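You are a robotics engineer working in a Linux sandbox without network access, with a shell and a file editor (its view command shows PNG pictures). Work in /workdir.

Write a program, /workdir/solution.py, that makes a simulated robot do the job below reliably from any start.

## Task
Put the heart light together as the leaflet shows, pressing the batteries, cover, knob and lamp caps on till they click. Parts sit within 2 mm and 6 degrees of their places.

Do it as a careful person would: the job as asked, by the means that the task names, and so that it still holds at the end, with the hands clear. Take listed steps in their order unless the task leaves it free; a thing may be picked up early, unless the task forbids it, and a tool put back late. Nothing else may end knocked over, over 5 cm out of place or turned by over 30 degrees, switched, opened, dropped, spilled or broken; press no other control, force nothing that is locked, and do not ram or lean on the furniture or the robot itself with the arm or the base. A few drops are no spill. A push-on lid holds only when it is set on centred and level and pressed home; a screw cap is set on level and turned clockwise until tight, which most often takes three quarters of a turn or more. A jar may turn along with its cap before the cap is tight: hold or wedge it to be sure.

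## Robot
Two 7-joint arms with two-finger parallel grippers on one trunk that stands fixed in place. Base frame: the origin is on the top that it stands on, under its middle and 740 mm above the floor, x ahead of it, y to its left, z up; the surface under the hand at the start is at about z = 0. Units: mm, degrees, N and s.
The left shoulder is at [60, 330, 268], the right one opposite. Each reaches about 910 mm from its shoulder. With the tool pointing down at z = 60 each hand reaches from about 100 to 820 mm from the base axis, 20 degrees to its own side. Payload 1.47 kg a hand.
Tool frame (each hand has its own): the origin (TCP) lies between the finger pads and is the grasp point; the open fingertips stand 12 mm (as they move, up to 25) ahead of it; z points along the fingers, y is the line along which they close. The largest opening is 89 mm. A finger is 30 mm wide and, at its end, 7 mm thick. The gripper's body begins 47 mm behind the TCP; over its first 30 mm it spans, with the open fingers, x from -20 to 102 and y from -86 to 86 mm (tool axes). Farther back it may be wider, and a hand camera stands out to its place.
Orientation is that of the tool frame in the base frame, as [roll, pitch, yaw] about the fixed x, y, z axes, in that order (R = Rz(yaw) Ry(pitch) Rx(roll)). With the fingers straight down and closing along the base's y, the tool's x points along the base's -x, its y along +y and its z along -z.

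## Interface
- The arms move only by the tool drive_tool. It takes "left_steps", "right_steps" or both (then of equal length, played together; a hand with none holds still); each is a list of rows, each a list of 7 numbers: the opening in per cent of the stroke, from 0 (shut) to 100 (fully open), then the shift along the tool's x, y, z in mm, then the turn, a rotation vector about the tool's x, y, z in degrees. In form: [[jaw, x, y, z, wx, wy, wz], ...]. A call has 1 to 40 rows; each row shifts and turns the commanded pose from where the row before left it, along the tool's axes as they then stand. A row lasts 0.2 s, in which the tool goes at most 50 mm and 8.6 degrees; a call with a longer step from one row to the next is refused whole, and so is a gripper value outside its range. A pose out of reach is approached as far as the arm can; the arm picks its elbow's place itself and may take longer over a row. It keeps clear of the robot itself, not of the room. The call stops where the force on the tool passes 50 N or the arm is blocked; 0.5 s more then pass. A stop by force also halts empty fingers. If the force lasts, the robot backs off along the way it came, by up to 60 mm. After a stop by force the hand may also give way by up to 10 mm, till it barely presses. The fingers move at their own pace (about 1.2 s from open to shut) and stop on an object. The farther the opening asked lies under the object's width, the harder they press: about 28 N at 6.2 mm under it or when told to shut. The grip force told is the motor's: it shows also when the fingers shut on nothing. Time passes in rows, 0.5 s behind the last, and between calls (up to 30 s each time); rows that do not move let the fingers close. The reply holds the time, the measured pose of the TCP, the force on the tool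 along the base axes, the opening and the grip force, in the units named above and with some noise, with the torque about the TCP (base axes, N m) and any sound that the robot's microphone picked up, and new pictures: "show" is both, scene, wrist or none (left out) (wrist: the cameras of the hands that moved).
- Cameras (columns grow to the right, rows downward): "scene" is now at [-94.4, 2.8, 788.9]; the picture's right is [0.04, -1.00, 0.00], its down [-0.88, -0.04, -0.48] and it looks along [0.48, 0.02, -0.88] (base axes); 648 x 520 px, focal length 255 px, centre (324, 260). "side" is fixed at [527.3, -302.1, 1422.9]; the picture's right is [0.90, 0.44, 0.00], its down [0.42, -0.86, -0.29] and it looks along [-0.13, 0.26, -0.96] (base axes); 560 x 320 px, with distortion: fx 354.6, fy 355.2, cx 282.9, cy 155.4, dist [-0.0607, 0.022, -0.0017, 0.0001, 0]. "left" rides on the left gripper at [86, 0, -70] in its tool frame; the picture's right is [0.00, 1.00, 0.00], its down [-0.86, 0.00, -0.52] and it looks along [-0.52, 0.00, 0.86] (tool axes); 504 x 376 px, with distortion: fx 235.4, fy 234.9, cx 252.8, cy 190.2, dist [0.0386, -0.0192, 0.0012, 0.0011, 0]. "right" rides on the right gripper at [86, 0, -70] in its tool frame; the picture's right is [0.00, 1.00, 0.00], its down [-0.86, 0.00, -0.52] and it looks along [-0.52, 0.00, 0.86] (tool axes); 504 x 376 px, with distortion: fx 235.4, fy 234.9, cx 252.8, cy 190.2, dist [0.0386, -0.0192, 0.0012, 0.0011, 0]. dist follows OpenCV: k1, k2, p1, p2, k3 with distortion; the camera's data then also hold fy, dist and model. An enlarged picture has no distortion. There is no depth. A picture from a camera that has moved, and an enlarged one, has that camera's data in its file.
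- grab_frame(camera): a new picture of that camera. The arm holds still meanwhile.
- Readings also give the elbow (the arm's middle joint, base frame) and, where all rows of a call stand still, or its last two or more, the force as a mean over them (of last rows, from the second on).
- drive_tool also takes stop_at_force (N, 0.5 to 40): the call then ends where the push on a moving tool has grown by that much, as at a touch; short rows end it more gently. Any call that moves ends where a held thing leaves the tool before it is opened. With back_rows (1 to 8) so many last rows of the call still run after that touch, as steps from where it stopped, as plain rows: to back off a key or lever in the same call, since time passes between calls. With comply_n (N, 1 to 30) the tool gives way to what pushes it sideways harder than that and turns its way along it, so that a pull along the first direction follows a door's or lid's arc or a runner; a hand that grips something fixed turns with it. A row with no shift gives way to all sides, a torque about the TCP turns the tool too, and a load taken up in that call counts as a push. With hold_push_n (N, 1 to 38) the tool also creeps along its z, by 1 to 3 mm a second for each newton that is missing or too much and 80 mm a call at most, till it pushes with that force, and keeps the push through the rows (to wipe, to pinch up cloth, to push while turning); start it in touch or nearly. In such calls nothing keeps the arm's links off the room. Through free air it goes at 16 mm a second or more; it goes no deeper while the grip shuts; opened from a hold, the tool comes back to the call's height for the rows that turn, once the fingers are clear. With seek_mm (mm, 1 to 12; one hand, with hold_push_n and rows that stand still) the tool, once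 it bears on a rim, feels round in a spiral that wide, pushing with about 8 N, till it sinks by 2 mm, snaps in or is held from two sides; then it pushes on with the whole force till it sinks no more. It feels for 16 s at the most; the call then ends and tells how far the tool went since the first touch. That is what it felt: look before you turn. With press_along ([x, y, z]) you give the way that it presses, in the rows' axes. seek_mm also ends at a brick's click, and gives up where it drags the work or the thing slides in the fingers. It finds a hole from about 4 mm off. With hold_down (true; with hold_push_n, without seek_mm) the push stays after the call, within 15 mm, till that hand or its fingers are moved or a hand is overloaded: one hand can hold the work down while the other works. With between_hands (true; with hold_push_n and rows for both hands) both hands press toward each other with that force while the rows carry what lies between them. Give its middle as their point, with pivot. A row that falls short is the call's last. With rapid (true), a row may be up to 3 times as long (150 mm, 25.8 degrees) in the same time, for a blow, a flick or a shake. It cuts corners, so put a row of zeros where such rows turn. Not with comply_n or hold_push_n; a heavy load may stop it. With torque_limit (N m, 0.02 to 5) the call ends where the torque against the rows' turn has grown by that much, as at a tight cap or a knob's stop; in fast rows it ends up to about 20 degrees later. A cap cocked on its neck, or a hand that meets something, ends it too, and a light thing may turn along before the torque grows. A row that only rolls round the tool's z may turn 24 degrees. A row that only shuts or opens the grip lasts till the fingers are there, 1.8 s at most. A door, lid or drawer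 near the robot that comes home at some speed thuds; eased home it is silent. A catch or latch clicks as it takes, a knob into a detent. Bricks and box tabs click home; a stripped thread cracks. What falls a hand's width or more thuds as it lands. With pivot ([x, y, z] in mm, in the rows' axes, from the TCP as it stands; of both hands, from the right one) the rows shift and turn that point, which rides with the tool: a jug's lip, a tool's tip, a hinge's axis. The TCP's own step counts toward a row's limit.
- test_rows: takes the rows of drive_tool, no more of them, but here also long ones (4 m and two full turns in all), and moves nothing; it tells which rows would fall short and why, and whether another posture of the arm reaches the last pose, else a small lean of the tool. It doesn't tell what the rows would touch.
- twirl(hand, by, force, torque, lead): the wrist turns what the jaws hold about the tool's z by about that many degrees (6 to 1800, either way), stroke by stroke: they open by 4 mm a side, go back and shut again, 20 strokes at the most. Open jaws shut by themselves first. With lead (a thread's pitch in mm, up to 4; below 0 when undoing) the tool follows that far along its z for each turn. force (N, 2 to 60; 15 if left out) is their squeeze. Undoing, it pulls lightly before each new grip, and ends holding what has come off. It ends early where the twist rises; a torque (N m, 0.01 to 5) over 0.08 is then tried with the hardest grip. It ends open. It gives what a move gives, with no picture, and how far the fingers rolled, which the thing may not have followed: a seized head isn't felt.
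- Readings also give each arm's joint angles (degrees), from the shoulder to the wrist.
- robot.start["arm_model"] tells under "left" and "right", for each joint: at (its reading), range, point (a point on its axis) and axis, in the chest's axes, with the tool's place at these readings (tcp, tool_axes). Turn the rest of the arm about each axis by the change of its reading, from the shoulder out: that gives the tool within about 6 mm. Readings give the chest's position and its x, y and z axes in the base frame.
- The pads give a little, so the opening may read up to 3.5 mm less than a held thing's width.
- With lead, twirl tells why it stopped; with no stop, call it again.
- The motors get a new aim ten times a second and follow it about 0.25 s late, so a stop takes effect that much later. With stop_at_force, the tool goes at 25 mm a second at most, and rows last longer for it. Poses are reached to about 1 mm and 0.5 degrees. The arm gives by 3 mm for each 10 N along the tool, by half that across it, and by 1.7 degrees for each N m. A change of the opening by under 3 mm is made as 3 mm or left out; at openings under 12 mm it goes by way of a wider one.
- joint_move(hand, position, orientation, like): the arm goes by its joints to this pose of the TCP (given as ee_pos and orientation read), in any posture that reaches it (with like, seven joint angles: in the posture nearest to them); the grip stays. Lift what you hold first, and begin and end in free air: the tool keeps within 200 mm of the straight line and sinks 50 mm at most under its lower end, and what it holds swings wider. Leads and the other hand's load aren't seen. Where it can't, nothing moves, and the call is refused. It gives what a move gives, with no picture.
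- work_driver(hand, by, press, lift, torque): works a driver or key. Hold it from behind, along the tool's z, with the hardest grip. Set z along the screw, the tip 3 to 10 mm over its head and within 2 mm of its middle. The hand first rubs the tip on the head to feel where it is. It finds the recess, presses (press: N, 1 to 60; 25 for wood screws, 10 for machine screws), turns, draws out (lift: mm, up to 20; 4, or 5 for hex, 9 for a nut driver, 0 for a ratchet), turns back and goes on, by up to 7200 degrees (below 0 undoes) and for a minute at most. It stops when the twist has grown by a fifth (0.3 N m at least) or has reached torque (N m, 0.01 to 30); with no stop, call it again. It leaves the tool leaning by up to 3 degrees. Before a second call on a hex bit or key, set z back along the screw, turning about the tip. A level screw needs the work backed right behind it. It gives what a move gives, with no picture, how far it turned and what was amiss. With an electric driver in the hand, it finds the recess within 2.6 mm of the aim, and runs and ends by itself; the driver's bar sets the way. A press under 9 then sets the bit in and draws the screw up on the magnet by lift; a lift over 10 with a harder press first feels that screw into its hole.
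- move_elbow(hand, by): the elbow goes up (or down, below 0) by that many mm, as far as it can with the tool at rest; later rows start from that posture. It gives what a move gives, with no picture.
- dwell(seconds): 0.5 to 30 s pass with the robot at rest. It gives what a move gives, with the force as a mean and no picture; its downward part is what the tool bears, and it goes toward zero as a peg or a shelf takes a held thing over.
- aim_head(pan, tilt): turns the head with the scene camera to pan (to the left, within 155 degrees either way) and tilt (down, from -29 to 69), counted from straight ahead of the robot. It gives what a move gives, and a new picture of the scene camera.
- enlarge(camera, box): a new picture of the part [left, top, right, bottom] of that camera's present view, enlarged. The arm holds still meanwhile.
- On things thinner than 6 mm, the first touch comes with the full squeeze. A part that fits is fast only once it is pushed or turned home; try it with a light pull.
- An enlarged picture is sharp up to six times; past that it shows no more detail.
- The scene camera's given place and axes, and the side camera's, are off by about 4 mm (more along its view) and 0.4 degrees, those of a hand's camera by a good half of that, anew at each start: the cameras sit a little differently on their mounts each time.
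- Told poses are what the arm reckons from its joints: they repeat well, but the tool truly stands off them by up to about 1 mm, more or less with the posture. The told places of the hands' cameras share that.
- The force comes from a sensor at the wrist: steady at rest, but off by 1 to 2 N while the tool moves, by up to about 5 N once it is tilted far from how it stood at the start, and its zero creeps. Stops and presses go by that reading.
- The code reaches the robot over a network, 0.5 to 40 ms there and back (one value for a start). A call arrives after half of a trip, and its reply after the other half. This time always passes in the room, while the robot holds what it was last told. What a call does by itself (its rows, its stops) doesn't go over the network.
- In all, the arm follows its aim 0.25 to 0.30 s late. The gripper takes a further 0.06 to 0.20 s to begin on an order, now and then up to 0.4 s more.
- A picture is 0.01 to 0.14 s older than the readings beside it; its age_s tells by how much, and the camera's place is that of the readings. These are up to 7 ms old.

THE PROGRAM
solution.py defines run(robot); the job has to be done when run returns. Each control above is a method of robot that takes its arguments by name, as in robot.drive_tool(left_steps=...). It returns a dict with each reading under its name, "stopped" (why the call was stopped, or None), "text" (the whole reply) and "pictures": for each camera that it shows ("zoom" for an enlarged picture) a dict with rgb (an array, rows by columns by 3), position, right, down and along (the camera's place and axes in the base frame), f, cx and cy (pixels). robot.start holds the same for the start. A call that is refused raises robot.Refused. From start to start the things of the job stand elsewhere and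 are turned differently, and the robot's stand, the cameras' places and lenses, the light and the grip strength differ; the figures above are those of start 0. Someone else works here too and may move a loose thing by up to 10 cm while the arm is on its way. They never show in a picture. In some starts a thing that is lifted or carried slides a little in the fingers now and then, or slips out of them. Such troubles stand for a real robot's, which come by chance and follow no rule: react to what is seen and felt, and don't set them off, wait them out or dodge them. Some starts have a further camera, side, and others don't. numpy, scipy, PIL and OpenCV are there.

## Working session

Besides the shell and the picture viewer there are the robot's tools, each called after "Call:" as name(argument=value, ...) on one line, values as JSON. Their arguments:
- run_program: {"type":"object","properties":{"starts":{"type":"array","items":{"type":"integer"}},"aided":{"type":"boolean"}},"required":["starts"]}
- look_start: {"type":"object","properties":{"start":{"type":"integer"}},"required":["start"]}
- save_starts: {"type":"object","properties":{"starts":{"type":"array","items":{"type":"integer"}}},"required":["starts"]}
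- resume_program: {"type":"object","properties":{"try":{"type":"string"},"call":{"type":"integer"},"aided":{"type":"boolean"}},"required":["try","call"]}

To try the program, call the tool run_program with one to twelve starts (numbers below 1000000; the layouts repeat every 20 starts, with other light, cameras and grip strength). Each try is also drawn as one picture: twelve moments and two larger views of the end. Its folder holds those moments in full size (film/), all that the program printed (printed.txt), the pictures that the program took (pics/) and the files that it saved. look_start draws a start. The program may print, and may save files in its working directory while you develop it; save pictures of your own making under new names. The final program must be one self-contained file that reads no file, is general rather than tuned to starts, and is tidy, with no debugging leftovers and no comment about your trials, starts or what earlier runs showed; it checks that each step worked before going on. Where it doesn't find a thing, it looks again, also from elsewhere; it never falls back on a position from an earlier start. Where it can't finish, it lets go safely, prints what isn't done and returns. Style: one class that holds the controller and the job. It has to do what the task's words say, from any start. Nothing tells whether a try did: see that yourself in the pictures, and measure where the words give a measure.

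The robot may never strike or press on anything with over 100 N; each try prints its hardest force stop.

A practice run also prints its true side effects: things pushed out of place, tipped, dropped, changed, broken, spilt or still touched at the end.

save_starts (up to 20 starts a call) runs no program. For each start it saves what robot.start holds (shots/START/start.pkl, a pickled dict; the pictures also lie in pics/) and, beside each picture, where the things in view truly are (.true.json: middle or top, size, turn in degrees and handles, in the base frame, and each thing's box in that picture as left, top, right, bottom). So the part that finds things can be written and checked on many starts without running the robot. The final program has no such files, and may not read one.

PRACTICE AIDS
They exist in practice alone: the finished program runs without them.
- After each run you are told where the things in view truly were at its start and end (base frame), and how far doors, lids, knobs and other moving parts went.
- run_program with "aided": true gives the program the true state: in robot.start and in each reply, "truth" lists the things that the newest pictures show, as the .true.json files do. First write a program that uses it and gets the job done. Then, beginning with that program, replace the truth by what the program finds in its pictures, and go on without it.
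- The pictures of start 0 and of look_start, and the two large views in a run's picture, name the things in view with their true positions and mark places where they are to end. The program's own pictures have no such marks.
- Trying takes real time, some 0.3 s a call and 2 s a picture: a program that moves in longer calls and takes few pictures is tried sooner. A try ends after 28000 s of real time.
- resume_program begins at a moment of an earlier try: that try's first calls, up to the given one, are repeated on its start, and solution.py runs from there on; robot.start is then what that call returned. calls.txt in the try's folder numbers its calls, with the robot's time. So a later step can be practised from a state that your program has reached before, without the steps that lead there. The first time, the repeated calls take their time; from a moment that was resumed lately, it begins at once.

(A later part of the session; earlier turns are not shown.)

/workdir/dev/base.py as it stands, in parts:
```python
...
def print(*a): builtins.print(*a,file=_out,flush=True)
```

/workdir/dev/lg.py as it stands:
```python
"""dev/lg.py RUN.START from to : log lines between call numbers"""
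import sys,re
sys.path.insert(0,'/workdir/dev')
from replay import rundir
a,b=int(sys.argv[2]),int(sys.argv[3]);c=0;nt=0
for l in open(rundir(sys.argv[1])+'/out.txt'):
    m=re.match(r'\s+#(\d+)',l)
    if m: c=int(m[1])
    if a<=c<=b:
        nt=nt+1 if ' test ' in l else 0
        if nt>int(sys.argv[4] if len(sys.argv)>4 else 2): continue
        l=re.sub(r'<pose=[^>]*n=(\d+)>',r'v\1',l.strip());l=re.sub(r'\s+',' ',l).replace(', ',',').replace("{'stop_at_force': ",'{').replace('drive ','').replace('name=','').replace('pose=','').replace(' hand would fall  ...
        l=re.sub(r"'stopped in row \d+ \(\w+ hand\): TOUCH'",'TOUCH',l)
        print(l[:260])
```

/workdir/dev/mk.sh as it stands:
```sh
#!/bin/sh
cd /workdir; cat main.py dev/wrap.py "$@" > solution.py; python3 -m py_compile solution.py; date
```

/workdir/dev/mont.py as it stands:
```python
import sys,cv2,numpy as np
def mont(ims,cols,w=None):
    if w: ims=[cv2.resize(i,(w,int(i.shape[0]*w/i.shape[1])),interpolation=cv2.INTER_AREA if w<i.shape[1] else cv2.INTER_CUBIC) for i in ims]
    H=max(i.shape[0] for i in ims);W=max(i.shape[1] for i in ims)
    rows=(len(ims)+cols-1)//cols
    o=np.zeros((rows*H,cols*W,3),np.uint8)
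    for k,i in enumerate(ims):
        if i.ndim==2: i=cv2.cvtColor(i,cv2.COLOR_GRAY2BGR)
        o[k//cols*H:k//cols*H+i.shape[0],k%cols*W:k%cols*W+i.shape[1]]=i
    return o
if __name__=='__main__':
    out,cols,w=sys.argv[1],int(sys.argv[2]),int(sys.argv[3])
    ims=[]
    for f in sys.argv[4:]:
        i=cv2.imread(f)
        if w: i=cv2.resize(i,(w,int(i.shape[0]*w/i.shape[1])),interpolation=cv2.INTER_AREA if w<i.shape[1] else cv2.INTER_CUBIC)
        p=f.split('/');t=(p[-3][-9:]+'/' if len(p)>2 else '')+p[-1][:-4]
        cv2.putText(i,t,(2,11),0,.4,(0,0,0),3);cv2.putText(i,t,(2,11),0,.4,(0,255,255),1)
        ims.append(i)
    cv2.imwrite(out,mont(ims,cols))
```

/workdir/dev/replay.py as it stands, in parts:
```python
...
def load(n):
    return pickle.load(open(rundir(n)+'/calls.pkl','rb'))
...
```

```bash
cd /workdir && C=3 python3 dev/show.py 12.4 10 13 16 20 24 27; for s in 0 2 3 4 5 6 7 8 9 10 11 14; do echo "== $s"; grep -A1 "calibrate\|find_board" runs/012_start$s/out.txt | grep -v "^--\|#\|calibrate" | head -10 | sed 's/ \* find_board <pose=[^>]*>//; s/ \+/ /g' | cut -c1-90 | tr '\n' '|' | sed 's/<pose=//g; s/ -> //g; s/take_stock[^|]*//'; echo; done
```

```text
== 0
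[403.59 39.33 -0.01] h-88.9 t0.0 score=0.98>| * |[399.61 32.57 -1.55] h-89.6 t0.0 score=0.84>|[399.61 31.55 -1.45] h-89.5 t0.0 score=0.92>|[400.73 32.38 -1.35] h-89.6 t0.0 score=0.92>| board [399.96 32.19 -0.01] h-89.5 t0.0 score 0.95 [ 85.67 -0.17 -71.33]|[399.17 35.06 1.73] h-89.7 t0.1 score=0.81>|[403.11 32.1 1.05] h-89.5 t0.1 score=0.63>|[398.56 29.62 1.26] h-89.6 t0.1 score=0.64>| board [400.02 32.37 -0.01] h-89.6 t0.0 score 0.95 [ 84.45 2.56 -66.56]|
== 2
[259.64 -80.02 0.05] h-86.2 t0.0 score=0.97>| * |[253.62 -76.92 1.32] h-85.8 t0.1 score=0.81>|[253.46 -75.62 1.4 ] h-85.9 t0.1 score=0.85>|[252.49 -76.44 1.44] h-85.9 t0.1 score=0.78>| board [253.22 -76.27 0.05] h-85.9 t0.0 score 0.95 [ 83.98 0.14 -66.59]|[255.13 -75.49 1. ] h-86.1 t0.1 score=0.90>|[253.26 -77.55 0.84] h-86.2 t0.0 score=0.85>|[252.33 -74.31 0.97] h-86.2 t0.1 score=0.93>| board [253.57 -75.72 0.05] h-86.0 t0.0 score 0.97 [ 84.88 0.53 -68.38]|
== 3
[347.56 30.56 -0.14] h-9.6 t0.0 score=0.86>| * |[359.51 27.73 -0.1 ] h-9.2 t0.1 score=0.93>|[359.06 29.07 -0.09] h-9.3 t0.1 score=0.89>|[357.92 28.23 -0.05] h-9.1 t0.1 score=0.88>| board [358.86 28.29 -0.14] h-9.2 t0.0 score 0.91 [ 84.54 -0.97 -68.71]|[356.56 26.96 -1.63] h-9.5 t0.1 score=0.80>|[358.86 30.42 -0.5 ] h-9.5 t0.0 score=0.58>|[359.86 26.33 -0.83] h-9.5 t0.1 score=0.66>| board [358.79 27.56 -0.14] h-9.5 t0.1 score 0.93 [ 88.49 0.13 -72.06]|
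== 4
[ 381.7 -120.22 -0.04] h-91.6 t0.0 score=0.98>| * |[ 383.27 -121.86 0. ] h-92.2 t0.0 score=0.38>|[ 379.62 -122.66 0.12] h-92.2 t0.0 score=0.44>|[ 381.99 -121.64 -0.04] h87.7 t0.0 score=0.40>| board [368.72 -93.27 0.02] h-19.9 t4.8 score 0.61 [ -8.5 -8.12 131.72]|[ 380.49 -121.05 1.22] h-92.1 t0.1 score=0.82>|[ 383.57 -124.03 1.75] h-91.9 t0.1 score=0.70>|[ 380.36 -125.5 1.08] h-91.9 t0.1 score=0.65>| board [ 380.95 -123.07 -2.39] h-92.1 t4.2 score 0.92 [ 84.7 2.66 -63.78]|
== 5
[ 413.47 -117.94 0.15] h-95.6 t0.0 score=0.92>| * |[ 413.52 -121.06 0.53] h-96.1 t0.0 score=0.87>|[ 408.52 -112.36 0.61] h-96.2 t0.1 score=0.93>|[ 402.94 -120.19 0.94] h-96.2 t0.1 score=0.87>| board [ 408.31 -118.18 0.14] h-96.1 t0.0 score 0.95 [ 82.02 2.9 -67.48]|[ 405.84 -116.01 0.06] h-96.0 t0.1 score=0.92>|[ 409.91 -117.62 0.05] h-95.9 t0.1 score=0.87>|[ 407.07 -120.88 0.18] h-95.9 t0.1 score=0.92>| board [ 407.5 -118.2 0.14] h-95.9 t0.0 score 0.94 [ 85.5 1.16 -69.51]|
== 6
[338.64 -36.75 -0.15] h-173.9 t0.0 score=0.84>| * |[345.33 -29.36 0.34] h-174.0 t0.0 score=0.45>|[346.67 -26.97 1.54] h-173.9 t0.1 score=0.64>|[342.87 -26.82 1.29] h-173.8 t0.1 score=0.69>| board [344.32 -27.54 -0.15] h-173.8 t0.1 score 0.94 [ 84.46 -0.47 -65.62]|[343.52 -28.79 1.35] h-173.9 t0.1 score=0.90>|[343.68 -24.22 1.34] h-173.9 t0.1 score=0.77>|[347.95 -26.93 1.41] h-173.9 t0.1 score=0.88>| board [345.17 -26.78 -0.15] h-173.8 t0.1 score 0.94 [ 87.68 -0.56 -67.65]|
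== 7
[ 401.56 -114.28 0.06] h-91.0 t0.0 score=0.98>| * |[ 396.26 -113.51 0.54] h-90.7 t0.1 score=0.81>|[ 396.3 -113.13 0.94] h-90.7 t0.2 score=0.91>|[ 395.72 -112.79 1.01] h-90.7 t0.0 score=0.94>| board [ 396.07 -113.16 0.06] h-90.6 t0.1 score 0.96 [ 85.25 0.32 -68.13]|[ 397.87 -112.06 0.39] h-91.1 t0.0 score=0.51>|[ 398.59 -114.99 0.72] h-91.0 t0.0 score=0.52>|[ 396.03 -113.15 0.9 ] h-91.0 t0.1 score=0.59>| board [ 397.13 -113.68 0.06] h-91.0 t0.1 score 0.93 [ 84.03 -0.23 -66.73]|
== 8
[379.64 -55.43 0.17] h-89.7 t0.1 score=0.88>| * |[381.83 -64.55 0.32] h-89.6 t0.0 score=0.49>|[383.49 -60.67 0.35] h-89.7 t0.1 score=0.48>|[379.53 -61.3 0.26] h-89.7 t0.0 score=0.42>| board [381.07 -62.07 0.17] h-89.7 t0.0 score 0.94 [ 83.34 -0.49 -65.85]|[380.98 -58.33 -0.67] h-89.8 t0.1 score=0.90>|[383.81 -61.3 -0.59] h-89.7 t0.0 score=0.83>|[380.14 -62.97 -0.31] h-89.7 t0.1 score=0.93>| board [381.54 -60.86 0.17] h-89.7 t0.0 score 0.94 [ 85.08 1.44 -70.56]|
== 9
[413.09 -68.45 -0.06] h-86.6 t0.0 score=0.98>| * |[412.05 -62.22 -0.43] h-86.6 t0.0 score=0.80>|[409.27 -60.17 -0.14] h-86.6 t0.1 score=0.87>|[408.3 -63.89 -0.34] h-86.6 t0.1 score=0.93>| board [409.89 -62.16 -0.06] h-86.7 t0.1 score 0.94 [ 84.17 1.07 -69.86]|[410.97 -59.05 -1.05] h-86.5 t0.1 score=0.89>|[412.99 -63.94 -0.7 ] h-86.5 t0.1 score=0.80>|[408.28 -63.3 -0.77] h-86.4 t0.1 score=0.93>| board [410.59 -61.85 -0.06] h-86.5 t0.1 score 0.94 [ 84.12 0.28 -71.08]|
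== 10
[396.18 -67.19 0.16] h-93.0 t0.0 score=0.93>| * |[394.66 -69.41 0.45] h-93.8 t0.1 score=0.91>|[391.1 -73.12 0.18] h-93.8 t0.1 score=0.94>|[396.13 -74.33 0.42] h-93.9 t0.1 score=0.94>| board [394.15 -72.24 0.16] h-93.8 t0.0 score 0.94 [ 87.26 1.88 -68.42]|[395.34 -74.24 1.25] h-93.3 t0.2 score=0.90>|[391.99 -73.83 0.94] h-93.4 t0.1 score=0.86>|[394.21 -70.99 1.17] h-93.4 t0.0 score=0.88>| board [393.94 -73.01 0.16] h-93.4 t0.0 score 0.93 [ 85.24 -3.17 -68.45]|
== 11
[372.3 -74.34 -0.13] h-84.3 t0.0 score=0.87>| * |[385.87 -75.16 1.31] h-84.6 t0.1 score=0.83>|[385.29 -71.15 1.41] h-84.5 t0.1 score=0.92>|[381.59 -73.52 1.07] h-84.6 t0.1 score=0.79>| board [384.05 -73.33 -0.13] h-84.6 t0.0 score 0.93 [ 83.4 1.41 -66.63]|[384.28 -71.4 1.64] h-84.4 t0.1 score=0.86>|[385.65 -73.96 1.07] h-84.3 t0.1 score=0.68>|[382.6 -73.82 1.54] h-84.2 t0.1 score=0.80>| board [384.11 -73.12 -0.13] h-84.3 t0.0 score 0.95 [ 83.3 0.6 -67.35]|
== 14
[ 299.15 -123.68 0.07] h-5.2 t0.0 score=0.98>| * |[ 303.84 -123.5 0.7 ] h-5.5 t0.0 score=0.90>|[ 303.44 -120.24 0.68] h-5.5 t0.0 score=0.90>|[ 300.93 -121.72 0.64] h-5.5 t0.0 score=0.91>| board [ 302.67 -121.92 0.07] h-5.5 t0.0 score 0.94 [ 84.89 -0.53 -67.54]|[ 300.8 -123. 0.52] h-5.3 t0.0 score=0.93>|[ 302.11 -120.15 0.43] h-5.2 t0.1 score=0.85>|[ 304.35 -122.22 0.35] h-5.2 t0.1 score=0.94>| board [ 302.43 -121.88 0.07] h-5.2 t0.0 score 0.94 [ 88.34 0.41 -68.66]|
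```

View /workdir/v/a.png

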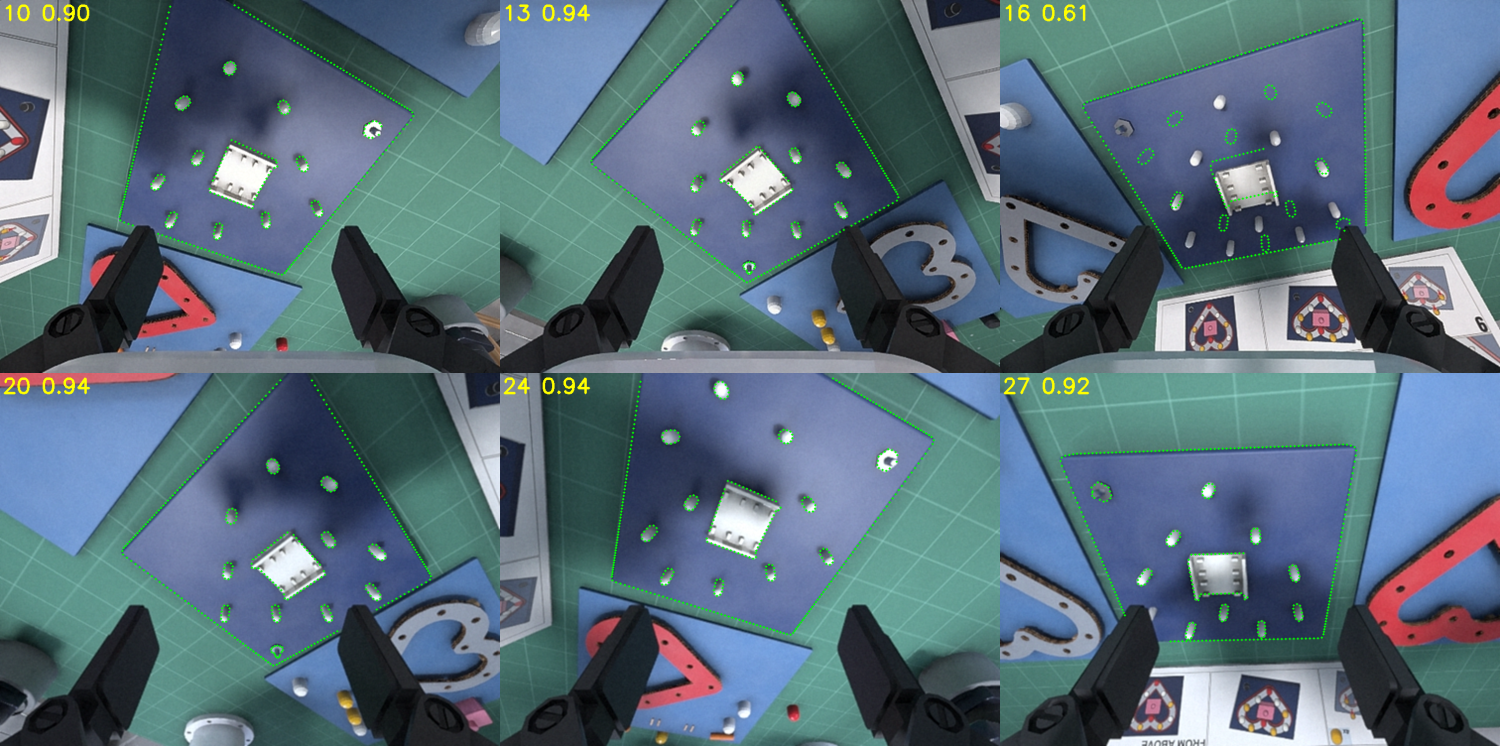

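```bash
cd /workdir && python3 dev/lg.py 12.11 50 66 | cut -c1-200; echo; python3 dev/lg.py 12.9 27 33 | cut -c1-200; echo; python3 dev/lg.py 12.8 26 31| cut -c1-200;  echo; python3 dev/lg.py 12.3 27 32| cut -c1-200
```

```text
#50 79.6 l [402.5,-71.0,70.4] [179.9,0.2,-84.6] F [0.0,-0.5,-0.5] w 18.5 0.1 q [9,31,43,112,-28,47,-15]
#51 81.1 l [402.6,-71.3,71.1] [179.9,0.3,-84.6] F [0.3,-0.1,0.2] w 0.0 19.8 q [9,31,43,112,-28,47,-15]
#52 86.4 l {26} [403.8,-71.2,60.5] [-179.7,0.1,-84.7] F [1.1,0.2,1.8] w 0.0 19.9 q [10,32,42,113,-30,46,-14] ['heard: snap',TOUCH]
#53 87.3 l [401.6,-70.2,75.1] [179.7,0.1,-85.3] F [0.3,-0.2,0.0] w 0.0 20.3 q [8,30,44,113,-28,47,-16]
* press_home battery [-0.40,18.70,30.60] -> None
* set_in [-0.40,18.70,30.60] -> True
* do_step battery [-0.40,18.70,30.60] -> None
* find battery [-0.40,-7.30,30.60] -> <battery [284.8 421.44 5.2 ] h180.0 t0.0>
* choose_grasp <battery [284.8 421.44 5.2 ] h180.0 t0.0> [-0.40,-7.30,30.60] -> <tool=[284.8 421.44 27.07] h-0.0 t180.0 cost=-8.00 hand=left>
#56 92.3 l [282.4,420.7,103.5] [179.7,0.1,55.1] F [0.5,-0.2,0.2] w 26.8 0.1 q [-38,-38,19,171,16,47,20]
* take_stock v57 battery -> None
loose battery(284,422) yellow(267,335) knob(242,144) red(298,-565) yellow(290,-301) white(-24,-324) white(-15,-349) white(259,-239) cover(486,-471) red(123,146) yellow(120,203) white(220,272) white(22
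* measure_part <battery [283.82 421.82 3.16] h179.8 t2.7> [v58] -> <[283.82 421.82 3.16] h179.9 t5.9 score=0.95>
! choose_grasp neither hand can get at it
! pick neither hand can get at it
#59 93.2 l [283.4,420.5,104.4] [179.7,0.1,55.1] F [0.6,-0.2,0.1] w 26.8 0.0 q [-38,-38,19,170,16,47,20]
#61 95.0 l [282.8,420.5,190.1] [179.9,0.0,55.1] F [0.5,-0.2,-0.1] w 26.8 0.0 q [-40,-49,16,161,13,67,20]
* take_stock v62 battery -> None
loose red(136,154) yellow(135,212) yellow(266,338) battery(284,422) knob(242,144) red(298,-565) yellow(290,-301) white(-24,-324) white(-15,-349) white(259,-239) cover(486,-471) white(220,272) white(22
* find battery [-0.40,-7.30,30.60] -> <battery [284.85 422.29 5.2 ] h180.0 t0.0>
* choose_grasp <battery [284.85 422.29 5.2 ] h180.0 t0.0> [-0.40,-7.30,30.60] -> <tool=[280.85 422.29 27.07] h-0.0 t180.0 cost=-4.00 hand=left>
#65 97.0 l [281.0,422.2,104.6] [179.9,0.0,55.1] F [0.5,-0.1,0.0] w 26.8 0.0 q [-38,-39,19,171,16,47,20]
* take_stock v66 battery -> None
loose battery(284,422) red(136,154) yellow(135,212) yellow(266,338) knob(242,144) red(298,-565) yellow(290,-301) white(-24,-324) white(-15,-349) white(259,-239) cover(486,-471) white(220,272) white(22
* measure_part <battery [284.58 422.53 4.46] h-179.5 t4.5> [v67] -> <[284.58 422.53 4.46] h-179.5 t4.9 score=0.96>
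! choose_grasp neither hand can get at it
! pick neither hand can get at it

#28 51.3 l [384.8,-62.5,150.3] [-179.7,0.2,-178.3] F [-0.1,0.0,-0.2] w 88.8 0.1 q [-1,20,55,114,-20,55,-113]
* find_board v29 -> <[408.28 -63.3 -0.77] h-86.4 t0.1 score=0.93>
* calibrate -> None
board [410.59 -61.85 -0.06] h-86.5 t0.1 score 0.94 [ 84.12 0.28 -71.08]
* survey -> None
leaflet [555. -63. 0.] h0.0 t0.0
* find battery [-0.40,18.70,30.60] -> <battery [435.02 303.85 11.2 ] h171.3 t0.0>
* choose_grasp <battery [435.02 303.85 11.2 ] h171.3 t0.0> [-0.40,18.70,30.60] -> <tool=[438.97 303.24 33.07] h-8.7 t180.0 cost=-4.00 hand=left>
#32 57.3 l [438.3,303.2,108.2] [179.8,-0.2,-63.7] F [0.0,-0.1,-0.2] w 26.4 0.0 q [-35,-7,39,145,7,40,-65]
* take_stock v33 battery -> None
loose white(244,270) battery(432,312) white(-18,-329) white(266,-259) knob(387,-528) white(452,-460) red(238,97) yellow(223,173) white(176,160) white(337,327) white(396,327) red_heart(420,176) silver_
* measure_part <battery [431.49 314.78 7.47] h170.4 t1.9> [v34] -> <[431.49 314.78 7.47] h170.4 t2.5 score=0.95>
! choose_grasp neither hand can get at it
! pick neither hand can get at it

#26 49.3 l [356.0,-61.9,149.3] [179.9,0.1,179.5] F [0.1,0.2,0.0] w 88.8 0.1 q [31,10,22,119,-5,51,-123]
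* find_board v27 -> <[380.14 -62.97 -0.31] h-89.7 t0.1 score=0.93>
* calibrate -> None
board [381.54 -60.86 0.17] h-89.7 t0.0 score 0.94 [ 85.08 1.44 -70.56]
* survey -> None
leaflet [564. -69. 0.] h0.0 t0.0
* find battery [-0.40,18.70,30.60] -> <battery [465.27 339.68 11.2 ] h42.9 t0.0>
* choose_grasp <battery [465.27 339.68 11.2 ] h42.9 t0.0> [-0.40,18.70,30.60] -> <tool=[465.27 339.68 33.07] h42.9 t180.0 cost=-8.00 hand=left>
#30 56.6 l [464.5,339.7,109.0] [-179.8,0.2,-12.0] F [0.1,0.1,0.2] w 25.9 0.1 q [0,-1,-1,140,0,41,-13]
* take_stock v31 battery -> None
loose knob(404,340) battery(297,371) battery(465,329) yellow(270,-290) white(260,-250) knob(459,-492) white(531,-288) cover(349,-473) red(178,196) yellow(87,232) white(215,143) white(287,291) red_hear
* measure_part <battery [463.33 329.09 8.2 ] h-139.6 t4.3> [v32] -> <[463.33 329.09 8.2 ] h40.4 t11.2 score=0.91>
! choose_grasp neither hand can get at it
! pick neither hand can get at it

#27 49.8 move_ l [333.8,26.1,149.6] [-179.9,0.1,-175.4] F [-0.1,0.0,-0.5] w 88.8 0.0 q [-78,9,127,136,-9,49,-120]
* find_board v28 -> <[359.86 26.33 -0.83] h-9.5 t0.1 score=0.66>
* calibrate -> None
board [358.79 27.56 -0.14] h-9.5 t0.1 score 0.93 [ 88.49 0.13 -72.06]
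* survey -> None
leaflet [495. 18. 0.] h0.0 t0.0
* find battery [-0.40,18.70,30.60] -> <battery [396.41 467.64 11.2 ] h131.6 t0.0>
* choose_grasp <battery [396.41 467.64 11.2 ] h131.6 t0.0> [-0.40,18.70,30.60] -> <tool=[396.41 467.64 33.07] h131.6 t180.0 cost=-8.00 hand=left>
#31 59.3 l [397.2,467.3,109.9] [-179.9,-0.3,76.7] F [-0.1,-0.1,-0.6] w 25.9 0.0 q [-153,13,130,148,-16,42,66]
* take_stock v32 battery -> None
loose yellow(205,430) white(213,378) battery(408,466) red(451,-461) yellow(204,-204) yellow(220,-242) white(204,-149) white(232,-284) knob(380,-416) cover(300,-373) red(78,228) yellow(126,248) white(2
* measure_part <battery [408.5 466.92 7.05] h-51.8 t2.6> [v33] -> <[408.5 466.92 7.05] h128.2 t7.5 score=0.92>
! choose_grasp neither hand can get at it
! pick neither hand can get at it
```

```bash
cd /workdir && python3 dev/lg.py 12.7 330 348 | cut -c1-200; echo; python3 dev/lg.py 12.6 575 591 | cut -c1-200; cat dev/bias.py
```

```text
#330 480.5 r {6} [242.2,216.6,60.4] [179.9,-0.3,93.3] F [0.1,0.2,0.4] w 36.9 0.1 q [43,36,32,101,-25,49,-5]
#331 483.3 r {5} [242.7,216.2,34.4] [180.0,0.2,93.2] F [0.3,0.2,0.2] w 36.9 0.1 q [44,39,31,101,-26,47,-4]
#332 485.1 r [242.7,216.3,34.4] [180.0,0.2,93.2] F [0.2,0.3,0.3] w 20.9 28.0 q [44,39,31,101,-26,47,-4]
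#333 486.2 r [242.2,215.7,59.1] [180.0,0.2,93.3] F [0.4,0.3,-0.1] w 20.9 27.7 q [43,36,32,101,-25,49,-5]
#334 487.0 r [242.2,216.0,74.0] [-179.9,0.2,93.2] F [0.1,0.3,-0.2] w 20.9 28.2 q [43,35,33,100,-24,51,-6]
* pick <white cap [242.38 216.06 15.39] h63.4 t0.0> [-78.54,51.55,42.70] -> None
grip [-0.16 -0.33 19.01] z [-0. 0. -1.] x [ 0.87 0.5 -0. ]
#336 490.4 r [450.0,-34.6,80.7] [179.9,0.0,53.3] F [0.0,0.1,0.1] w 20.9 27.7 q [14,17,23,123,-10,41,-8]
* measure_board -> v337
board [ 396.87 -112.99 -0.02] h-90.7 t0.1 score 0.95
* measure_held -> <[450. -34.51 61.63] h23.6 t0.2 score=0.90>
grip [ 0.07 -0.09 19.07] z [-0. 0. -1.] x [ 0.99 -0.12 -0. ]
* line_up [-78.54,51.55,42.70] -> [449.47 -35.07 61.64] h53.3 t179.7
#339 491.6 r {5} [449.5,-35.0,75.6] [179.9,0.0,53.3] F [0.1,0.1,0.3] w 20.9 27.3 q [14,17,22,123,-10,40,-8]
#340 496.0 r {9} [449.8,-34.5,62.1] [179.9,0.0,53.3] F [0.2,0.2,1.1] w 20.9 28.4 q [15,19,22,123,-11,38,-7] [TOUCH]
#341 497.6 r [449.6,-34.7,61.9] [179.9,0.0,53.3] F [0.1,0.1,0.2] w 29.3 0.1 q [15,19,22,123,-11,38,-7]
#342 498.7 r [449.6,-34.5,82.3] [179.9,-0.1,53.3] F [-0.2,0.0,0.0] w 29.3 0.1 q [14,16,23,123,-10,41,-9]
#343 499.5 r [449.3,-35.4,84.2] [179.9,0.0,53.3] F [0.1,0.4,-0.2] w 29.3 0.1 q [14,16,23,123,-9,41,-9]
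#344 501.3 r [449.0,-35.6,85.2] [179.9,0.0,53.3] F [0.2,0.1,0.0] w 0.0 21.5 q [14,16,23,123,-9,42,-9]
#345 506.1 r {26} [450.3,-34.7,78.1] [179.9,0.0,53.3] F [-0.2,-0.2,3.1] w 0.0 21.9 q [14,17,22,123,-10,41,-8] [TOUCH]
#346 511.0 r {40} [452.6,-32.6,78.0] [179.7,0.0,53.5] F [-0.4,-0.2,4.3] w 0.0 22.0 q [15,17,22,122,-10,41,-8] [TOUCH]
#347 512.0 r [448.2,-35.9,90.2] [179.7,0.0,53.5] F [0.0,0.2,-0.2] w 0.0 21.8 q [14,15,23,123,-9,42,-9]
! press_home it did not click
! set_in it did not click
#348 512.8 r [448.5,-35.7,90.3] [179.7,0.0,53.5] F [0.0,0.1,-0.1] w 0.0 21.3 q [14,15,23,123,-9,42,-9]

#575 735.4 r [214.5,346.8,33.7] [179.9,-0.2,108.5] F [1.2,-0.4,0.9] w 20.9 27.9 q [64,61,24,58,-24,64,-21]
#576 736.5 r [213.5,346.0,58.3] [-180.0,-0.2,108.5] F [0.4,-0.9,-0.2] w 20.9 27.7 q [64,59,25,58,-23,66,-21]
#577 737.4 r [214.2,346.5,74.8] [-180.0,0.0,108.5] F [0.4,-1.1,0.4] w 20.9 27.8 q [64,58,25,56,-23,68,-21]
* pick <white cap [214.09 346.42 14.78] h63.4 t0.0> [-78.54,51.55,42.70] -> None
grip [-0.3 -0.54 18.92] z [ 0. 0. -1.] x [0.71 0.71 0. ]
#579 741.7 r [428.7,-70.9,81.9] [179.8,-0.4,48.6] F [0.4,-0.7,-0.1] w 20.9 28.4 q [21,9,13,132,-3,38,-10]
* measure_board -> v580
board [345.13 -27.31 -0.25] h-173.8 t0.1 score 0.88
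* measure_held -> <[428.9 -71.04 62.91] h3.5 t0.2 score=0.89>
grip [-0.1 0.18 18.99] z [ 0. 0. -1.] x [-0.91 -0.41 -0. ]
* line_up [-78.54,51.55,42.70] -> [428.69 -69.99 61.33] h48.6 t179.8
#582 742.8 r {5} [428.7,-70.0,74.8] [179.8,-0.3,48.6] F [0.4,-0.9,-0.2] w 20.9 28.0 q [21,10,13,132,-4,37,-10]
#583 747.1 r {9} [429.4,-70.0,61.7] [-179.8,0.0,48.1] F [0.5,-0.9,0.6] w 20.9 27.6 q [21,12,13,132,-4,35,-9] [TOUCH]
#584 748.7 r [429.1,-70.1,61.6] [-179.8,-0.1,48.1] F [0.4,-0.8,-0.1] w 28.7 0.0 q [21,12,13,132,-4,35,-9]
#585 749.9 r [428.5,-70.2,81.6] [-179.8,-0.1,48.1] F [0.6,-0.8,-0.2] w 28.7 0.1 q [21,9,13,131,-3,38,-10]
#586 750.7 r [428.4,-70.6,84.5] [-179.8,-0.1,48.1] F [0.4,-0.8,-0.1] w 28.7 0.0 q [21,9,13,131,-3,39,-10]
#587 752.5 r [428.3,-70.5,84.5] [179.5,0.0,48.1] F [0.4,-0.7,0.0] w 0.0 22.6 q [21,9,13,131,-4,38,-9]
#588 757.3 r {26} [429.5,-69.6,77.6] [179.8,0.0,48.1] F [0.2,-1.3,3.2] w 0.0 21.9 q [21,10,13,131,-4,38,-9] [TOUCH]
#589 762.0 r {40} [430.0,-69.4,77.5] [179.8,0.1,48.1] F [-0.6,-1.8,4.8] w 0.0 21.7 q [21,10,13,131,-4,38,-9] [TOUCH]
#590 763.0 r [427.2,-71.7,90.3] [-179.9,-0.3,48.1] F [0.5,-0.9,0.0] w 0.0 22.5 q [21,8,14,132,-2,39,-10]
! press_home it did not click
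! set_in it did not click
#591 763.8 r [427.3,-71.6,90.3] [-179.9,-0.3,48.1] F [0.4,-1.0,-0.1] w 0.0 22.3 q [21,8,14,132,-2,39,-10]
import sys,re,glob,numpy as np
sys.path.insert(0,'/workdir/dev')
from replay import *
Z={'battery':(5.25,11.25),'red heart':(19,),'silver heart':(19,),'cover':(10,16),'knob':(8,14)}
for n in sys.argv[1:]:
  for d in sorted(glob.glob('/workdir/runs/%03d_*'%int(n))):
    o={'l':[],'r':[]};h='l';P={'l':[],'r':[]};last=None
    for l in open(d+'/out.txt'):
        m=re.match(r'\s+#\d+ [\d.]+ \w+ (\w) .*?\[([^\]]*)\]',l)
        if m:
            h=m[1]
            if 'snap' in l: last=float(m[2].split(',')[2])
        m=re.match(r' \* pick <name=(.*) pose=\[([^\]]*)\] h\S+ t([\d.]+)',l)
        if m and float(m[3])<3:
            z=float(m[2].split()[2]);e=min((z-t for t in Z.get(m[1],(10,16))),key=abs);o[h].append('%s%.1f'%(m[1][0]+m[1].split()[-1][0].upper(),e))
        m=re.match(r' \* press_home (\w+)',l)
        if m: P[h].append('%s%.1f'%(m[1][0],last-24.26-{'battery':35.8,'cover':52,'knob':40.7}.get(m[1],52.7)))
    for h in o: print(d[-8:],h,' '.join(o[h]),'| press',' '.join(P[h]))
```

```bash
cd /workdir && cat > dev/tr.py <<'EOF'
"""dev/tr.py RUN.START call x y [radius] : truth near a place at the first picture from that call on"""
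import sys,numpy as np
sys.path.insert(0,'/workdir/dev')
from replay import *
def truth_at(calls,c):
    for i in range(c-1,len(calls)):
        r=calls[i][2]
        if isinstance(r,dict) and r.get('truth') and r.get('pictures'): return i+1,r['truth']
    return None,[]
if __name__=='__main__':
    st,calls=load(sys.argv[1]);c=int(sys.argv[2]);p=np.array([float(x) for x in sys.argv[3:5]]);R=float(sys.argv[5]) if len(sys.argv)>5 else 15
    i,T=truth_at(calls,c)
    if isinstance(T,dict): T=sum((v if isinstance(v,list) else [v] for v in T.values()),[])
    for t in T:
        m=t.get('middle') or t.get('top')
        if m and np.linalg.norm(np.array(m[:2])-p)<R: print(i,t)
EOF
python3 dev/tr.py 12.7 348 450 -35; python3 dev/tr.py 12.7 348 397 -114 3; python3 dev/tr.py 12.7 348 360 -77 5;python3 dev/tr.py 12.6 591 430 -70; grep -n "TOUCH\|snap" runs/012_start5/out.txt | tail -5 | cut -c1-250; python3 dev/bias.py 12
```

```text
610:      #475 672.9 drive r {'stop_at_force': 9} [418.0, -46.5, 61.4] [180.0, -0.2, 53.5] F [0.1, -0.1, 0.1] w 20.8 28.1 q [46, 13, -7, 131, 3, 35, -17] ['stopped in row 20 (right hand): TOUCH']
615:      #480 683.0 drive r {'stop_at_force': 26} [418.8, -46.2, 78.3] [179.7, 0.1, 53.5] F [-0.5, -0.6, 2.7] w 0.0 22.2 q [46, 11, -7, 130, 1, 38, -16] ['heard: snap', 'stopped in row 22 (right hand): TOUCH']
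644:      #501 709.0 drive r {'stop_at_force': 9} [487.9, -86.6, 62.0] [-179.9, -0.1, 53.2] F [0.2, 0.7, 0.0] w 20.8 27.4 q [41, 18, -12, 123, 6, 38, -28] ['stopped in row 15 (right hand): TOUCH']
649:      #506 719.5 drive r {'stop_at_force': 26} [489.7, -86.1, 78.4] [-179.9, -0.4, 53.1] F [-0.2, 0.0, 2.5] w 0.0 21.4 q [41, 17, -11, 122, 5, 40, -27] ['stopped in row 23 (right hand): TOUCH']
650:      #507 724.8 drive r {'stop_at_force': 40} [489.7, -86.2, 77.2] [-180.0, -0.4, 53.2] F [-1.7, -1.7, 3.6] w 0.0 22.4 q [40, 17, -11, 122, 5, 40, -27] ['heard: snap', 'stopped in row 24 (right hand): TOUCH']
2_start0 l bB-0.4 bB-0.4 rH-0.1 rH-13.9 rC-0.8 rC-0.8 wC-1.9 wC-0.7 wC-0.4 wC-0.7 wC-0.6 yC-0.5 yC-0.9 yC-1.2 | press b0.7 b0.8 r0.0 w-0.3 w0.4 w0.3 y0.2 y0.3 y0.2
2_start0 r sH0.1 cC-0.1 kK-0.1 rC-1.2 wC-0.6 yC-1.2 | press c0.3 k0.6 r0.4 w0.1 y1.5
_start10 l bB-0.4 bB-1.2 rH0.1 yC-0.7 | press b0.8 b0.6 y-0.1
_start10 r sH-0.2 cC-0.6 kK-0.8 rC-0.0 wC-0.6 wC-1.3 wC-0.9 wC-1.3 yC0.2 yC0.1 yC-0.8 | press c0.2 k0.5 r0.1 r0.8 w0.0 w-0.1 w0.1 w-0.3 y-0.1 y-0.2 y-0.3
_start11 l bB-0.4 | press b0.4
_start11 r  | press 
_start14 l bB-1.0 | press b0.4
_start14 r  | press 
2_start2 l bB0.4 sH-0.5 wC-1.0 | press w-0.4
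2_start2 r bB-0.5 bB0.3 rH0.2 kK-0.5 rC-0.4 rC-0.8 wC-0.5 wC-0.7 | press b0.4 b0.5 c0.0 k0.9 r-0.2 r-0.2 w0.0
2_start3 l bB-1.4 bB-0.3 rH-0.1 rH0.1 rH-0.6 rH-0.3 sH-0.1 rC-1.1 rC-0.1 yC-1.6 yC-1.0 yC-1.0 yC-0.8 yC-0.7 | press b0.7 b0.7 r0.2 y0.1 y0.2 y0.3
2_start3 r cC-0.5 kK-1.0 rC-1.2 wC-1.0 wC-1.1 wC-1.3 wC-1.0 wC-2.0 yC-0.8 | press c0.3 k0.6 r0.1 w0.2 w0.0 w-0.1 w1.3 y0.3
2_start4 l  | press 
2_start4 r  | press 
2_start5 l bB-0.2 rH0.1 | press b0.5 b0.5
2_start5 r sH0.2 cC0.2 kK-0.2 rC-1.8 rC-1.3 wC0.3 wC-0.6 wC-0.5 wC-0.6 yC-0.9 yC-0.2 yC-0.4 yC-0.5 | press c0.4 k0.7 r-0.2 r0.2 w-0.1 w0.1 w-0.1 w0.1 y0.0 y0.1 y1.3 y0.2
2_start6 l bB-0.7 bB-1.2 bB-1.0 bB-0.9 rH0.1 wC-0.9 wC-0.8 | press b0.6 b0.6 w0.0
2_start6 r sH-0.3 cC-0.4 kK-0.7 rC-0.9 rC-1.0 wC-1.8 wC-1.4 wC-0.8 wC-1.2 | press c-0.3 k0.0 r-0.5 r-0.4 w-0.4 w-0.3
2_start7 l bB-0.8 rH-0.2 | press b0.1 b-0.1
2_start7 r sH-0.1 cC0.2 kK-0.7 rC-1.4 rC-0.7 wC-0.6 wC-1.1 wC-0.8 wC-0.6 | press c0.1 k0.7 r-0.2 r0.0 w-0.1 w-0.2 w-0.1
2_start8 l bB-0.5 bB0.8 rH0.1 wC-0.1 yC-0.8 yC-0.8 yC-0.8 | press b0.6 w0.1 y-0.2 y-0.1
2_start8 r bB-0.8 sH0.4 cC0.6 kK-0.4 rC-1.2 rC-0.4 wC-0.9 wC-0.9 yC-1.7 yC-0.9 | press b0.6 c0.1 k0.4 r-0.1 r0.2 w0.1 w0.1 w0.1 y0.0 y0.2
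2_start9 l bB-0.7 bB-1.1 rH-0.4 | press b0.5 b0.8
2_start9 r sH-0.2 cC-0.4 kK-0.7 | press c-0.5
```

```bash
cd /workdir && python3 - <<'EOF'
import sys
sys.path.insert(0,'dev')
from replay import *
st,calls=load('12.7')
for i in range(336,356):
    n,k,r=calls[i]
    if isinstance(r,dict): print(i+1,n,list(r.get('pictures',{})),type(r.get('truth')),len(r.get('truth') or []))
r=calls[350][2]
print(str(r.get('truth'))[:900])
print(str(st.get('truth'))[:600])
EOF
```

```text
337 enlarge ['zoom'] <class 'list'> 16
338 enlarge ['zoom'] <class 'list'> 16
339 drive_tool [] <class 'list'> 16
340 drive_tool [] <class 'list'> 16
341 drive_tool [] <class 'list'> 16
342 drive_tool [] <class 'list'> 16
343 drive_tool [] <class 'list'> 16
344 drive_tool [] <class 'list'> 16
345 drive_tool [] <class 'list'> 16
346 drive_tool [] <class 'list'> 16
347 drive_tool [] <class 'list'> 16
348 drive_tool [] <class 'list'> 16
349 test_rows [] <class 'list'> 16
350 drive_tool [] <class 'list'> 16
351 enlarge ['zoom'] <class 'list'> 16
352 test_rows [] <class 'list'> 16
353 test_rows [] <class 'list'> 16
354 drive_tool [] <class 'list'> 16
355 enlarge ['zoom'] <class 'list'> 16
356 enlarge ['zoom'] <class 'list'> 16
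[{'name': 'lamp board', 'centre': [398.0, -114.0, 21.0], 'size': [230.0, 210.0, 42.0], 'yaw': -91.0, 'tilt': 0, 'foot_top_z': [0.0, 42.0]}, {'name': 'red card heart', 'centre': [396.0, -113.0, 25.0], 'size': [202.0, 188.0, 5.0], 'yaw': -91.0, 'tilt': 0, 'foot_top_z': [22.0, 27.0]}, {'name': 'silver card heart', 'centre': [396.0, -114.0, 30.0], 'size': [192.0, 178.0, 5.0], 'yaw': -91.0, 'tilt': 0, 'foot_top_z': [27.0, 32.0]}, {'name': 'orange battery', 'centre': [417.0, -114.0, 31.0], 'size': [44.0, 10.0, 11.0], 'yaw': -91.0, 'tilt': 33, 'foot_top_z': [24.0, 39.0]}, {'name': 'orange battery', 'centre': [391.0, -114.0, 31.0], 'size': [44.0, 10.0, 11.0], 'yaw': -91.0, 'tilt': 9, 'foot_top_z': [25.0, 37.0]}, {'name': 'pink battery cover', 'centre': [404.0, -114.0, 37.0], 'size': [59.0, 53.0, 30.0], 'yaw': -91.0, 'tilt': 0, 'foot_top_z': [22.0, 52.0]}, {'name': 'black knob', 'centre': [318.0,
[{'name': 'lamp board', 'centre': [397.0, -114.0, 21.0], 'size': [230.0, 210.0, 42.0], 'yaw': -91.0, 'tilt': 0, 'foot_top_z': [0.0, 42.0]}, {'name': 'red card heart', 'centre': [419.0, 135.0, 17.0], 'size': [202.0, 188.0, 5.0], 'yaw': -90.0, 'tilt': 0, 'foot_top_z': [14.0, 19.0]}, {'name': 'silver card heart', 'centre': [418.0, -375.0, 17.0], 'size': [192.0, 178.0, 5.0], 'yaw': -90.0, 'tilt': 0, 'foot_top_z': [14.0, 19.0]}, {'name': 'orange battery', 'centre': [492.0, 317.0, 11.0], 'size': [44.0, 10.0, 11.0], 'yaw': 22.0, 'tilt': 9, 'foot_top_z': [5.0, 17.0]}, {'name': 'orange battery', 'centr
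```

```bash
cd /workdir && cat > dev/tr.py <<'EOF'
"""dev/tr.py RUN.START from to x y [radius] : changes of the truth near a place over these calls"""
import sys,numpy as np
sys.path.insert(0,'/workdir/dev')
from replay import *
def short(t): return '%s %s y%d t%d z%s'%(t['name'].replace(' lamp',''),[int(c) for c in t['centre']],t['yaw'],t['tilt'],[int(c) for c in t['foot_top_z']])
if __name__=='__main__':
    st,calls=load(sys.argv[1]);a,b=int(sys.argv[2]),int(sys.argv[3]);p=np.array([float(x) for x in sys.argv[4:6]]);R=float(sys.argv[6]) if len(sys.argv)>6 else 15
    last=None
    for i in range(a-1,min(b,len(calls))):
        r=calls[i][2]
        if not isinstance(r,dict): continue
        s=' | '.join(short(t) for t in r.get('truth',[]) if np.linalg.norm(np.array(t['centre'][:2])-p)<R)
        if s!=last: print(i+1,s)
        last=s
EOF
python3 dev/tr.py 12.7 336 360 450 -35; echo; python3 dev/tr.py 12.6 579 600 430 -70; echo;  python3 dev/tr.py 12.5 470 490 418 -46; echo; python3 dev/tr.py 12.5 497 510 488 -86; ls runs/012_start7; tail -30 runs/012_start7/printed.txt | cut -c1-300 | tail -5
```

```text
336 white cap [451, -36, 63] y165 t0 z[53, 73]
339 white cap [451, -36, 57] y165 t0 z[47, 67]
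340 white cap [451, -35, 44] y165 t0 z[34, 54]
345 white cap [451, -35, 44] y158 t0 z[34, 54]
346 white cap [451, -35, 44] y154 t0 z[34, 54]
347 white cap [451, -35, 44] y153 t0 z[34, 54]

579 white cap [429, -71, 64] y-170 t0 z[54, 74]
582 white cap [429, -70, 57] y-170 t0 z[47, 67]
583 white cap [430, -69, 44] y-171 t1 z[34, 54]
584 white cap [429, -70, 44] y-171 t0 z[34, 54]
588 white cap [430, -70, 44] y-170 t0 z[34, 54]
589 white cap [430, -70, 44] y-170 t1 z[34, 54]
590 white cap [430, -70, 44] y-168 t0 z[34, 54]

470 
471 yellow cap [418, -47, 70] y121 t0 z[60, 80]
474 yellow cap [417, -47, 57] y121 t0 z[47, 67]
475 yellow cap [418, -47, 44] y121 t0 z[34, 54]
476 yellow cap [417, -47, 44] y121 t0 z[34, 54]
480 yellow cap [418, -46, 44] y121 t0 z[34, 54]

497 yellow cap [488, -86, 74] y102 t0 z[64, 84]
498 yellow cap [488, -86, 74] y102 t0 z[64, 85]
500 yellow cap [487, -87, 56] y102 t0 z[46, 66]
501 yellow cap [487, -87, 44] y106 t0 z[34, 54]
502 yellow cap [487, -86, 44] y106 t0 z[34, 54]
506 yellow cap [488, -86, 44] y106 t0 z[34, 54]
507 yellow cap [488, -86, 43] y106 t0 z[33, 53]
calls.pkl
calls.txt
film
film.png
out.txt
pics
printed.txt
solution.py
white cap: it is not where it was seen; looking again.
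white cap: it is not where it was seen; looking again.
white cap: it is not where it was seen; looking again.
white cap: it is not where it was seen; looking again.
Stopped: the white cap could not be fitted. Not fitted: white cap, yellow cap, yellow cap, yellow cap, yellow cap
```

```bash
cd /workdir
cat > dev/x_press.py <<'EOF'
def _job(robot):
    h='right'
    def go(d,n=1):
        R=Rotation.from_euler('xyz',go.r[h+'_orientation'],degrees=True).as_matrix()
        v=R.T@np.array(d,float)/n
        go.r=r=robot.drive_tool(**{h+'_steps':[[0,*v,0,0,0]]*n+[[0]*7]*4})
        print(np.round(d,1),r[h+'_ee_pos'],r[h+'_ft_force'],r[h+'_wrist_torque'],r.get('heard'),r['stopped'])
        return r
    go.r=robot.start
    go((0,0,-5),3)
    for i in range(9):
        r=go((0,0,-2),2)
        if r[h+'_ft_force'][2]>39 or r.get('heard'): break
    for i in range(4):
        if r.get('heard'): break
        F=np.array(r[h+'_ft_force'])
        r=go((F[0]*.15,F[1]*.15,(F[2]-43)*.3),2)
    go((0,0,25),4)
EOF
dev/mk.sh dev/x_press.py
```

```text
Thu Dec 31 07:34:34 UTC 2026
```

Call:
resume_program(try="012_start7", call=344, aided=true)

```text
start 7: the program ran to its end; ended at 525 s after 13 calls; force stops 0; side effects: none; picture: runs/013_start7/film.png
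truly, at the start (base frame, mm): lamp board middle [397.0, -114.0, 21.0], turned -91.0 degrees; red card heart middle [419.0, 135.0, 17.0], turned -90.0 degrees; silver card heart middle [418.0, -375.0, 17.0], turned -90.0 degrees; orange battery middle [492.0, 317.0, 11.0], turned 22.0 degrees; orange battery middle [382.0, 314.0, 12.0], turned -59.0 degrees; pink battery cover middle [418.0, -555.0, 21.0], turned 137.0 degrees; black knob middle [512.0, -562.0, 14.0], turned 31.0 degrees; red lamp cap middle [171.0, 54.0, 10.0], turned -15.0 degrees; red lamp cap middle [336.0, -578.0, 10.0], turned -133.0 degrees; white lamp cap middle [265.0, -305.0, 16.0], turned -90.0 degrees; white lamp cap middle [280.0, -483.0, 16.0], turned 2.0 degrees; white lamp cap middle [244.0, 216.0, 16.0], turned -155.0 degrees; white lamp cap middle [285.0, 113.0, 16.0], turned 147.0 degrees; yellow lamp cap middle [436.0, 320.0, 16.0], turned -27.0 degrees; yellow lamp cap middle [278.0, -433.0, 16.0], turned -72.0 degrees; yellow lamp cap middle [261.0, 47.0, 16.0], turned 85.0 degrees
truly, at the end (base frame, mm): lamp board middle [398.0, -114.0, 21.0], turned -91.0 degrees; red card heart middle [396.0, -113.0, 25.0], turned -91.0 degrees; silver card heart middle [396.0, -114.0, 30.0], turned -91.0 degrees; orange battery middle [417.0, -114.0, 31.0], turned -91.0 degrees; orange battery middle [391.0, -113.0, 31.0], turned -91.0 degrees; pink battery cover middle [404.0, -114.0, 37.0], turned -91.0 degrees; black knob middle [318.0, -200.0, 33.0], turned 91.0 degrees; red lamp cap middle [320.0, -112.0, 43.0], turned -56.0 degrees; red lamp cap middle [448.0, -114.0, 43.0], turned -35.0 degrees; white lamp cap middle [359.0, -149.0, 43.0], turned -86.0 degrees; white lamp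 cap middle [448.0, -193.0, 43.0], turned 60.0 degrees; white lamp cap middle [451.0, -36.0, 43.0], turned 165.0 degrees; white lamp cap middle [360.0, -77.0, 43.0], turned 48.0 degrees; yellow lamp cap middle [436.0, 320.0, 16.0], turned -27.0 degrees; yellow lamp cap middle [278.0, -433.0, 16.0], turned -72.0 degrees; yellow lamp cap middle [261.0, 47.0, 16.0], turned 85.0 degrees
[ 0  0 -5] [449.0, -35.3, 79.8] [-0.2, 0.3, 0.2] [-0.04, -0.03, 0.01] None None
[ 0  0 -2] [449.3, -35.2, 78.2] [0.2, 0.2, 1.1] [-0.02, 0.0, -0.01] None None
[ 0  0 -2] [449.6, -35.0, 78.1] [-0.9, -0.7, 4.4] [-0.03, 0.02, -0.01] None None
[ 0  0 -2] [449.8, -35.1, 77.9] [-2.1, -0.7, 8.1] [-0.03, 0.06, 0.0] None None
[ 0  0 -2] [449.8, -34.9, 77.8] [-2.5, -1.7, 11.4] [-0.05, 0.06, -0.01] None None
[ 0  0 -2] [450.2, -34.4, 77.3] [-3.5, -2.4, 15.2] [-0.09, 0.1, 0.01] None None
[ 0  0 -2] [450.7, -34.1, 76.9] [-4.0, -3.0, 17.0] [-0.08, 0.1, 0.0] None None
[ 0  0 -2] [450.8, -34.0, 76.9] [-6.2, -3.8, 21.7] [-0.08, 0.16, 0.0] None None
[ 0  0 -2] [450.9, -34.0, 76.8] [-7.9, -5.3, 25.9] [-0.11, 0.24, 0.01] None None
[ 0  0 -2] [450.8, -33.9, 76.8] [-8.1, -6.1, 29.5] [-0.17, 0.25, 0.01] None None
[-1.2 -0.9 -4. ] [450.8, -33.9, 76.7] [-11.0, -7.5, 37.1] [-0.2, 0.29, 0.0] None None
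[-1.6 -1.1 -1.8] [449.5, -34.5, 76.4] [-10.5, -8.0, 39.3] [-0.24, 0.27, 0.01] snap None
[ 0  0 25] [447.0, -37.6, 80.3] [0.0, 0.4, 0.1] [-0.06, -0.01, -0.01] None None
```

```bash
cd /workdir && cat > dev/x_press.py <<'EOF'
def _job(robot):
    h='right'
    def go(d,n=1,**k):
        R=Rotation.from_euler('xyz',go.r[h+'_orientation'],degrees=True).as_matrix()
        v=R.T@np.array(d,float)/n
        go.r=r=robot.drive_tool(**{h+'_steps':[[0,*v,0,0,0]]*n+[[0]*7]*4},**k)
        print(np.round(d,1),r[h+'_ee_pos'],r[h+'_orientation'],r[h+'_ft_force'],r.get('heard'),r['stopped'])
        return r
    go.r=robot.start
    go((0,0,-5),3)
    go((0,0,-13),6)
    for i in range(6):
        go((-1.6,-1.2,0),1)
    for i in range(3):
        go((-1.6,-1.2,-3),1)
    go((14.4,10.8,30),8)
EOF
dev/mk.sh dev/x_press.py
```

```text
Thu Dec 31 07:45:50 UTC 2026
```

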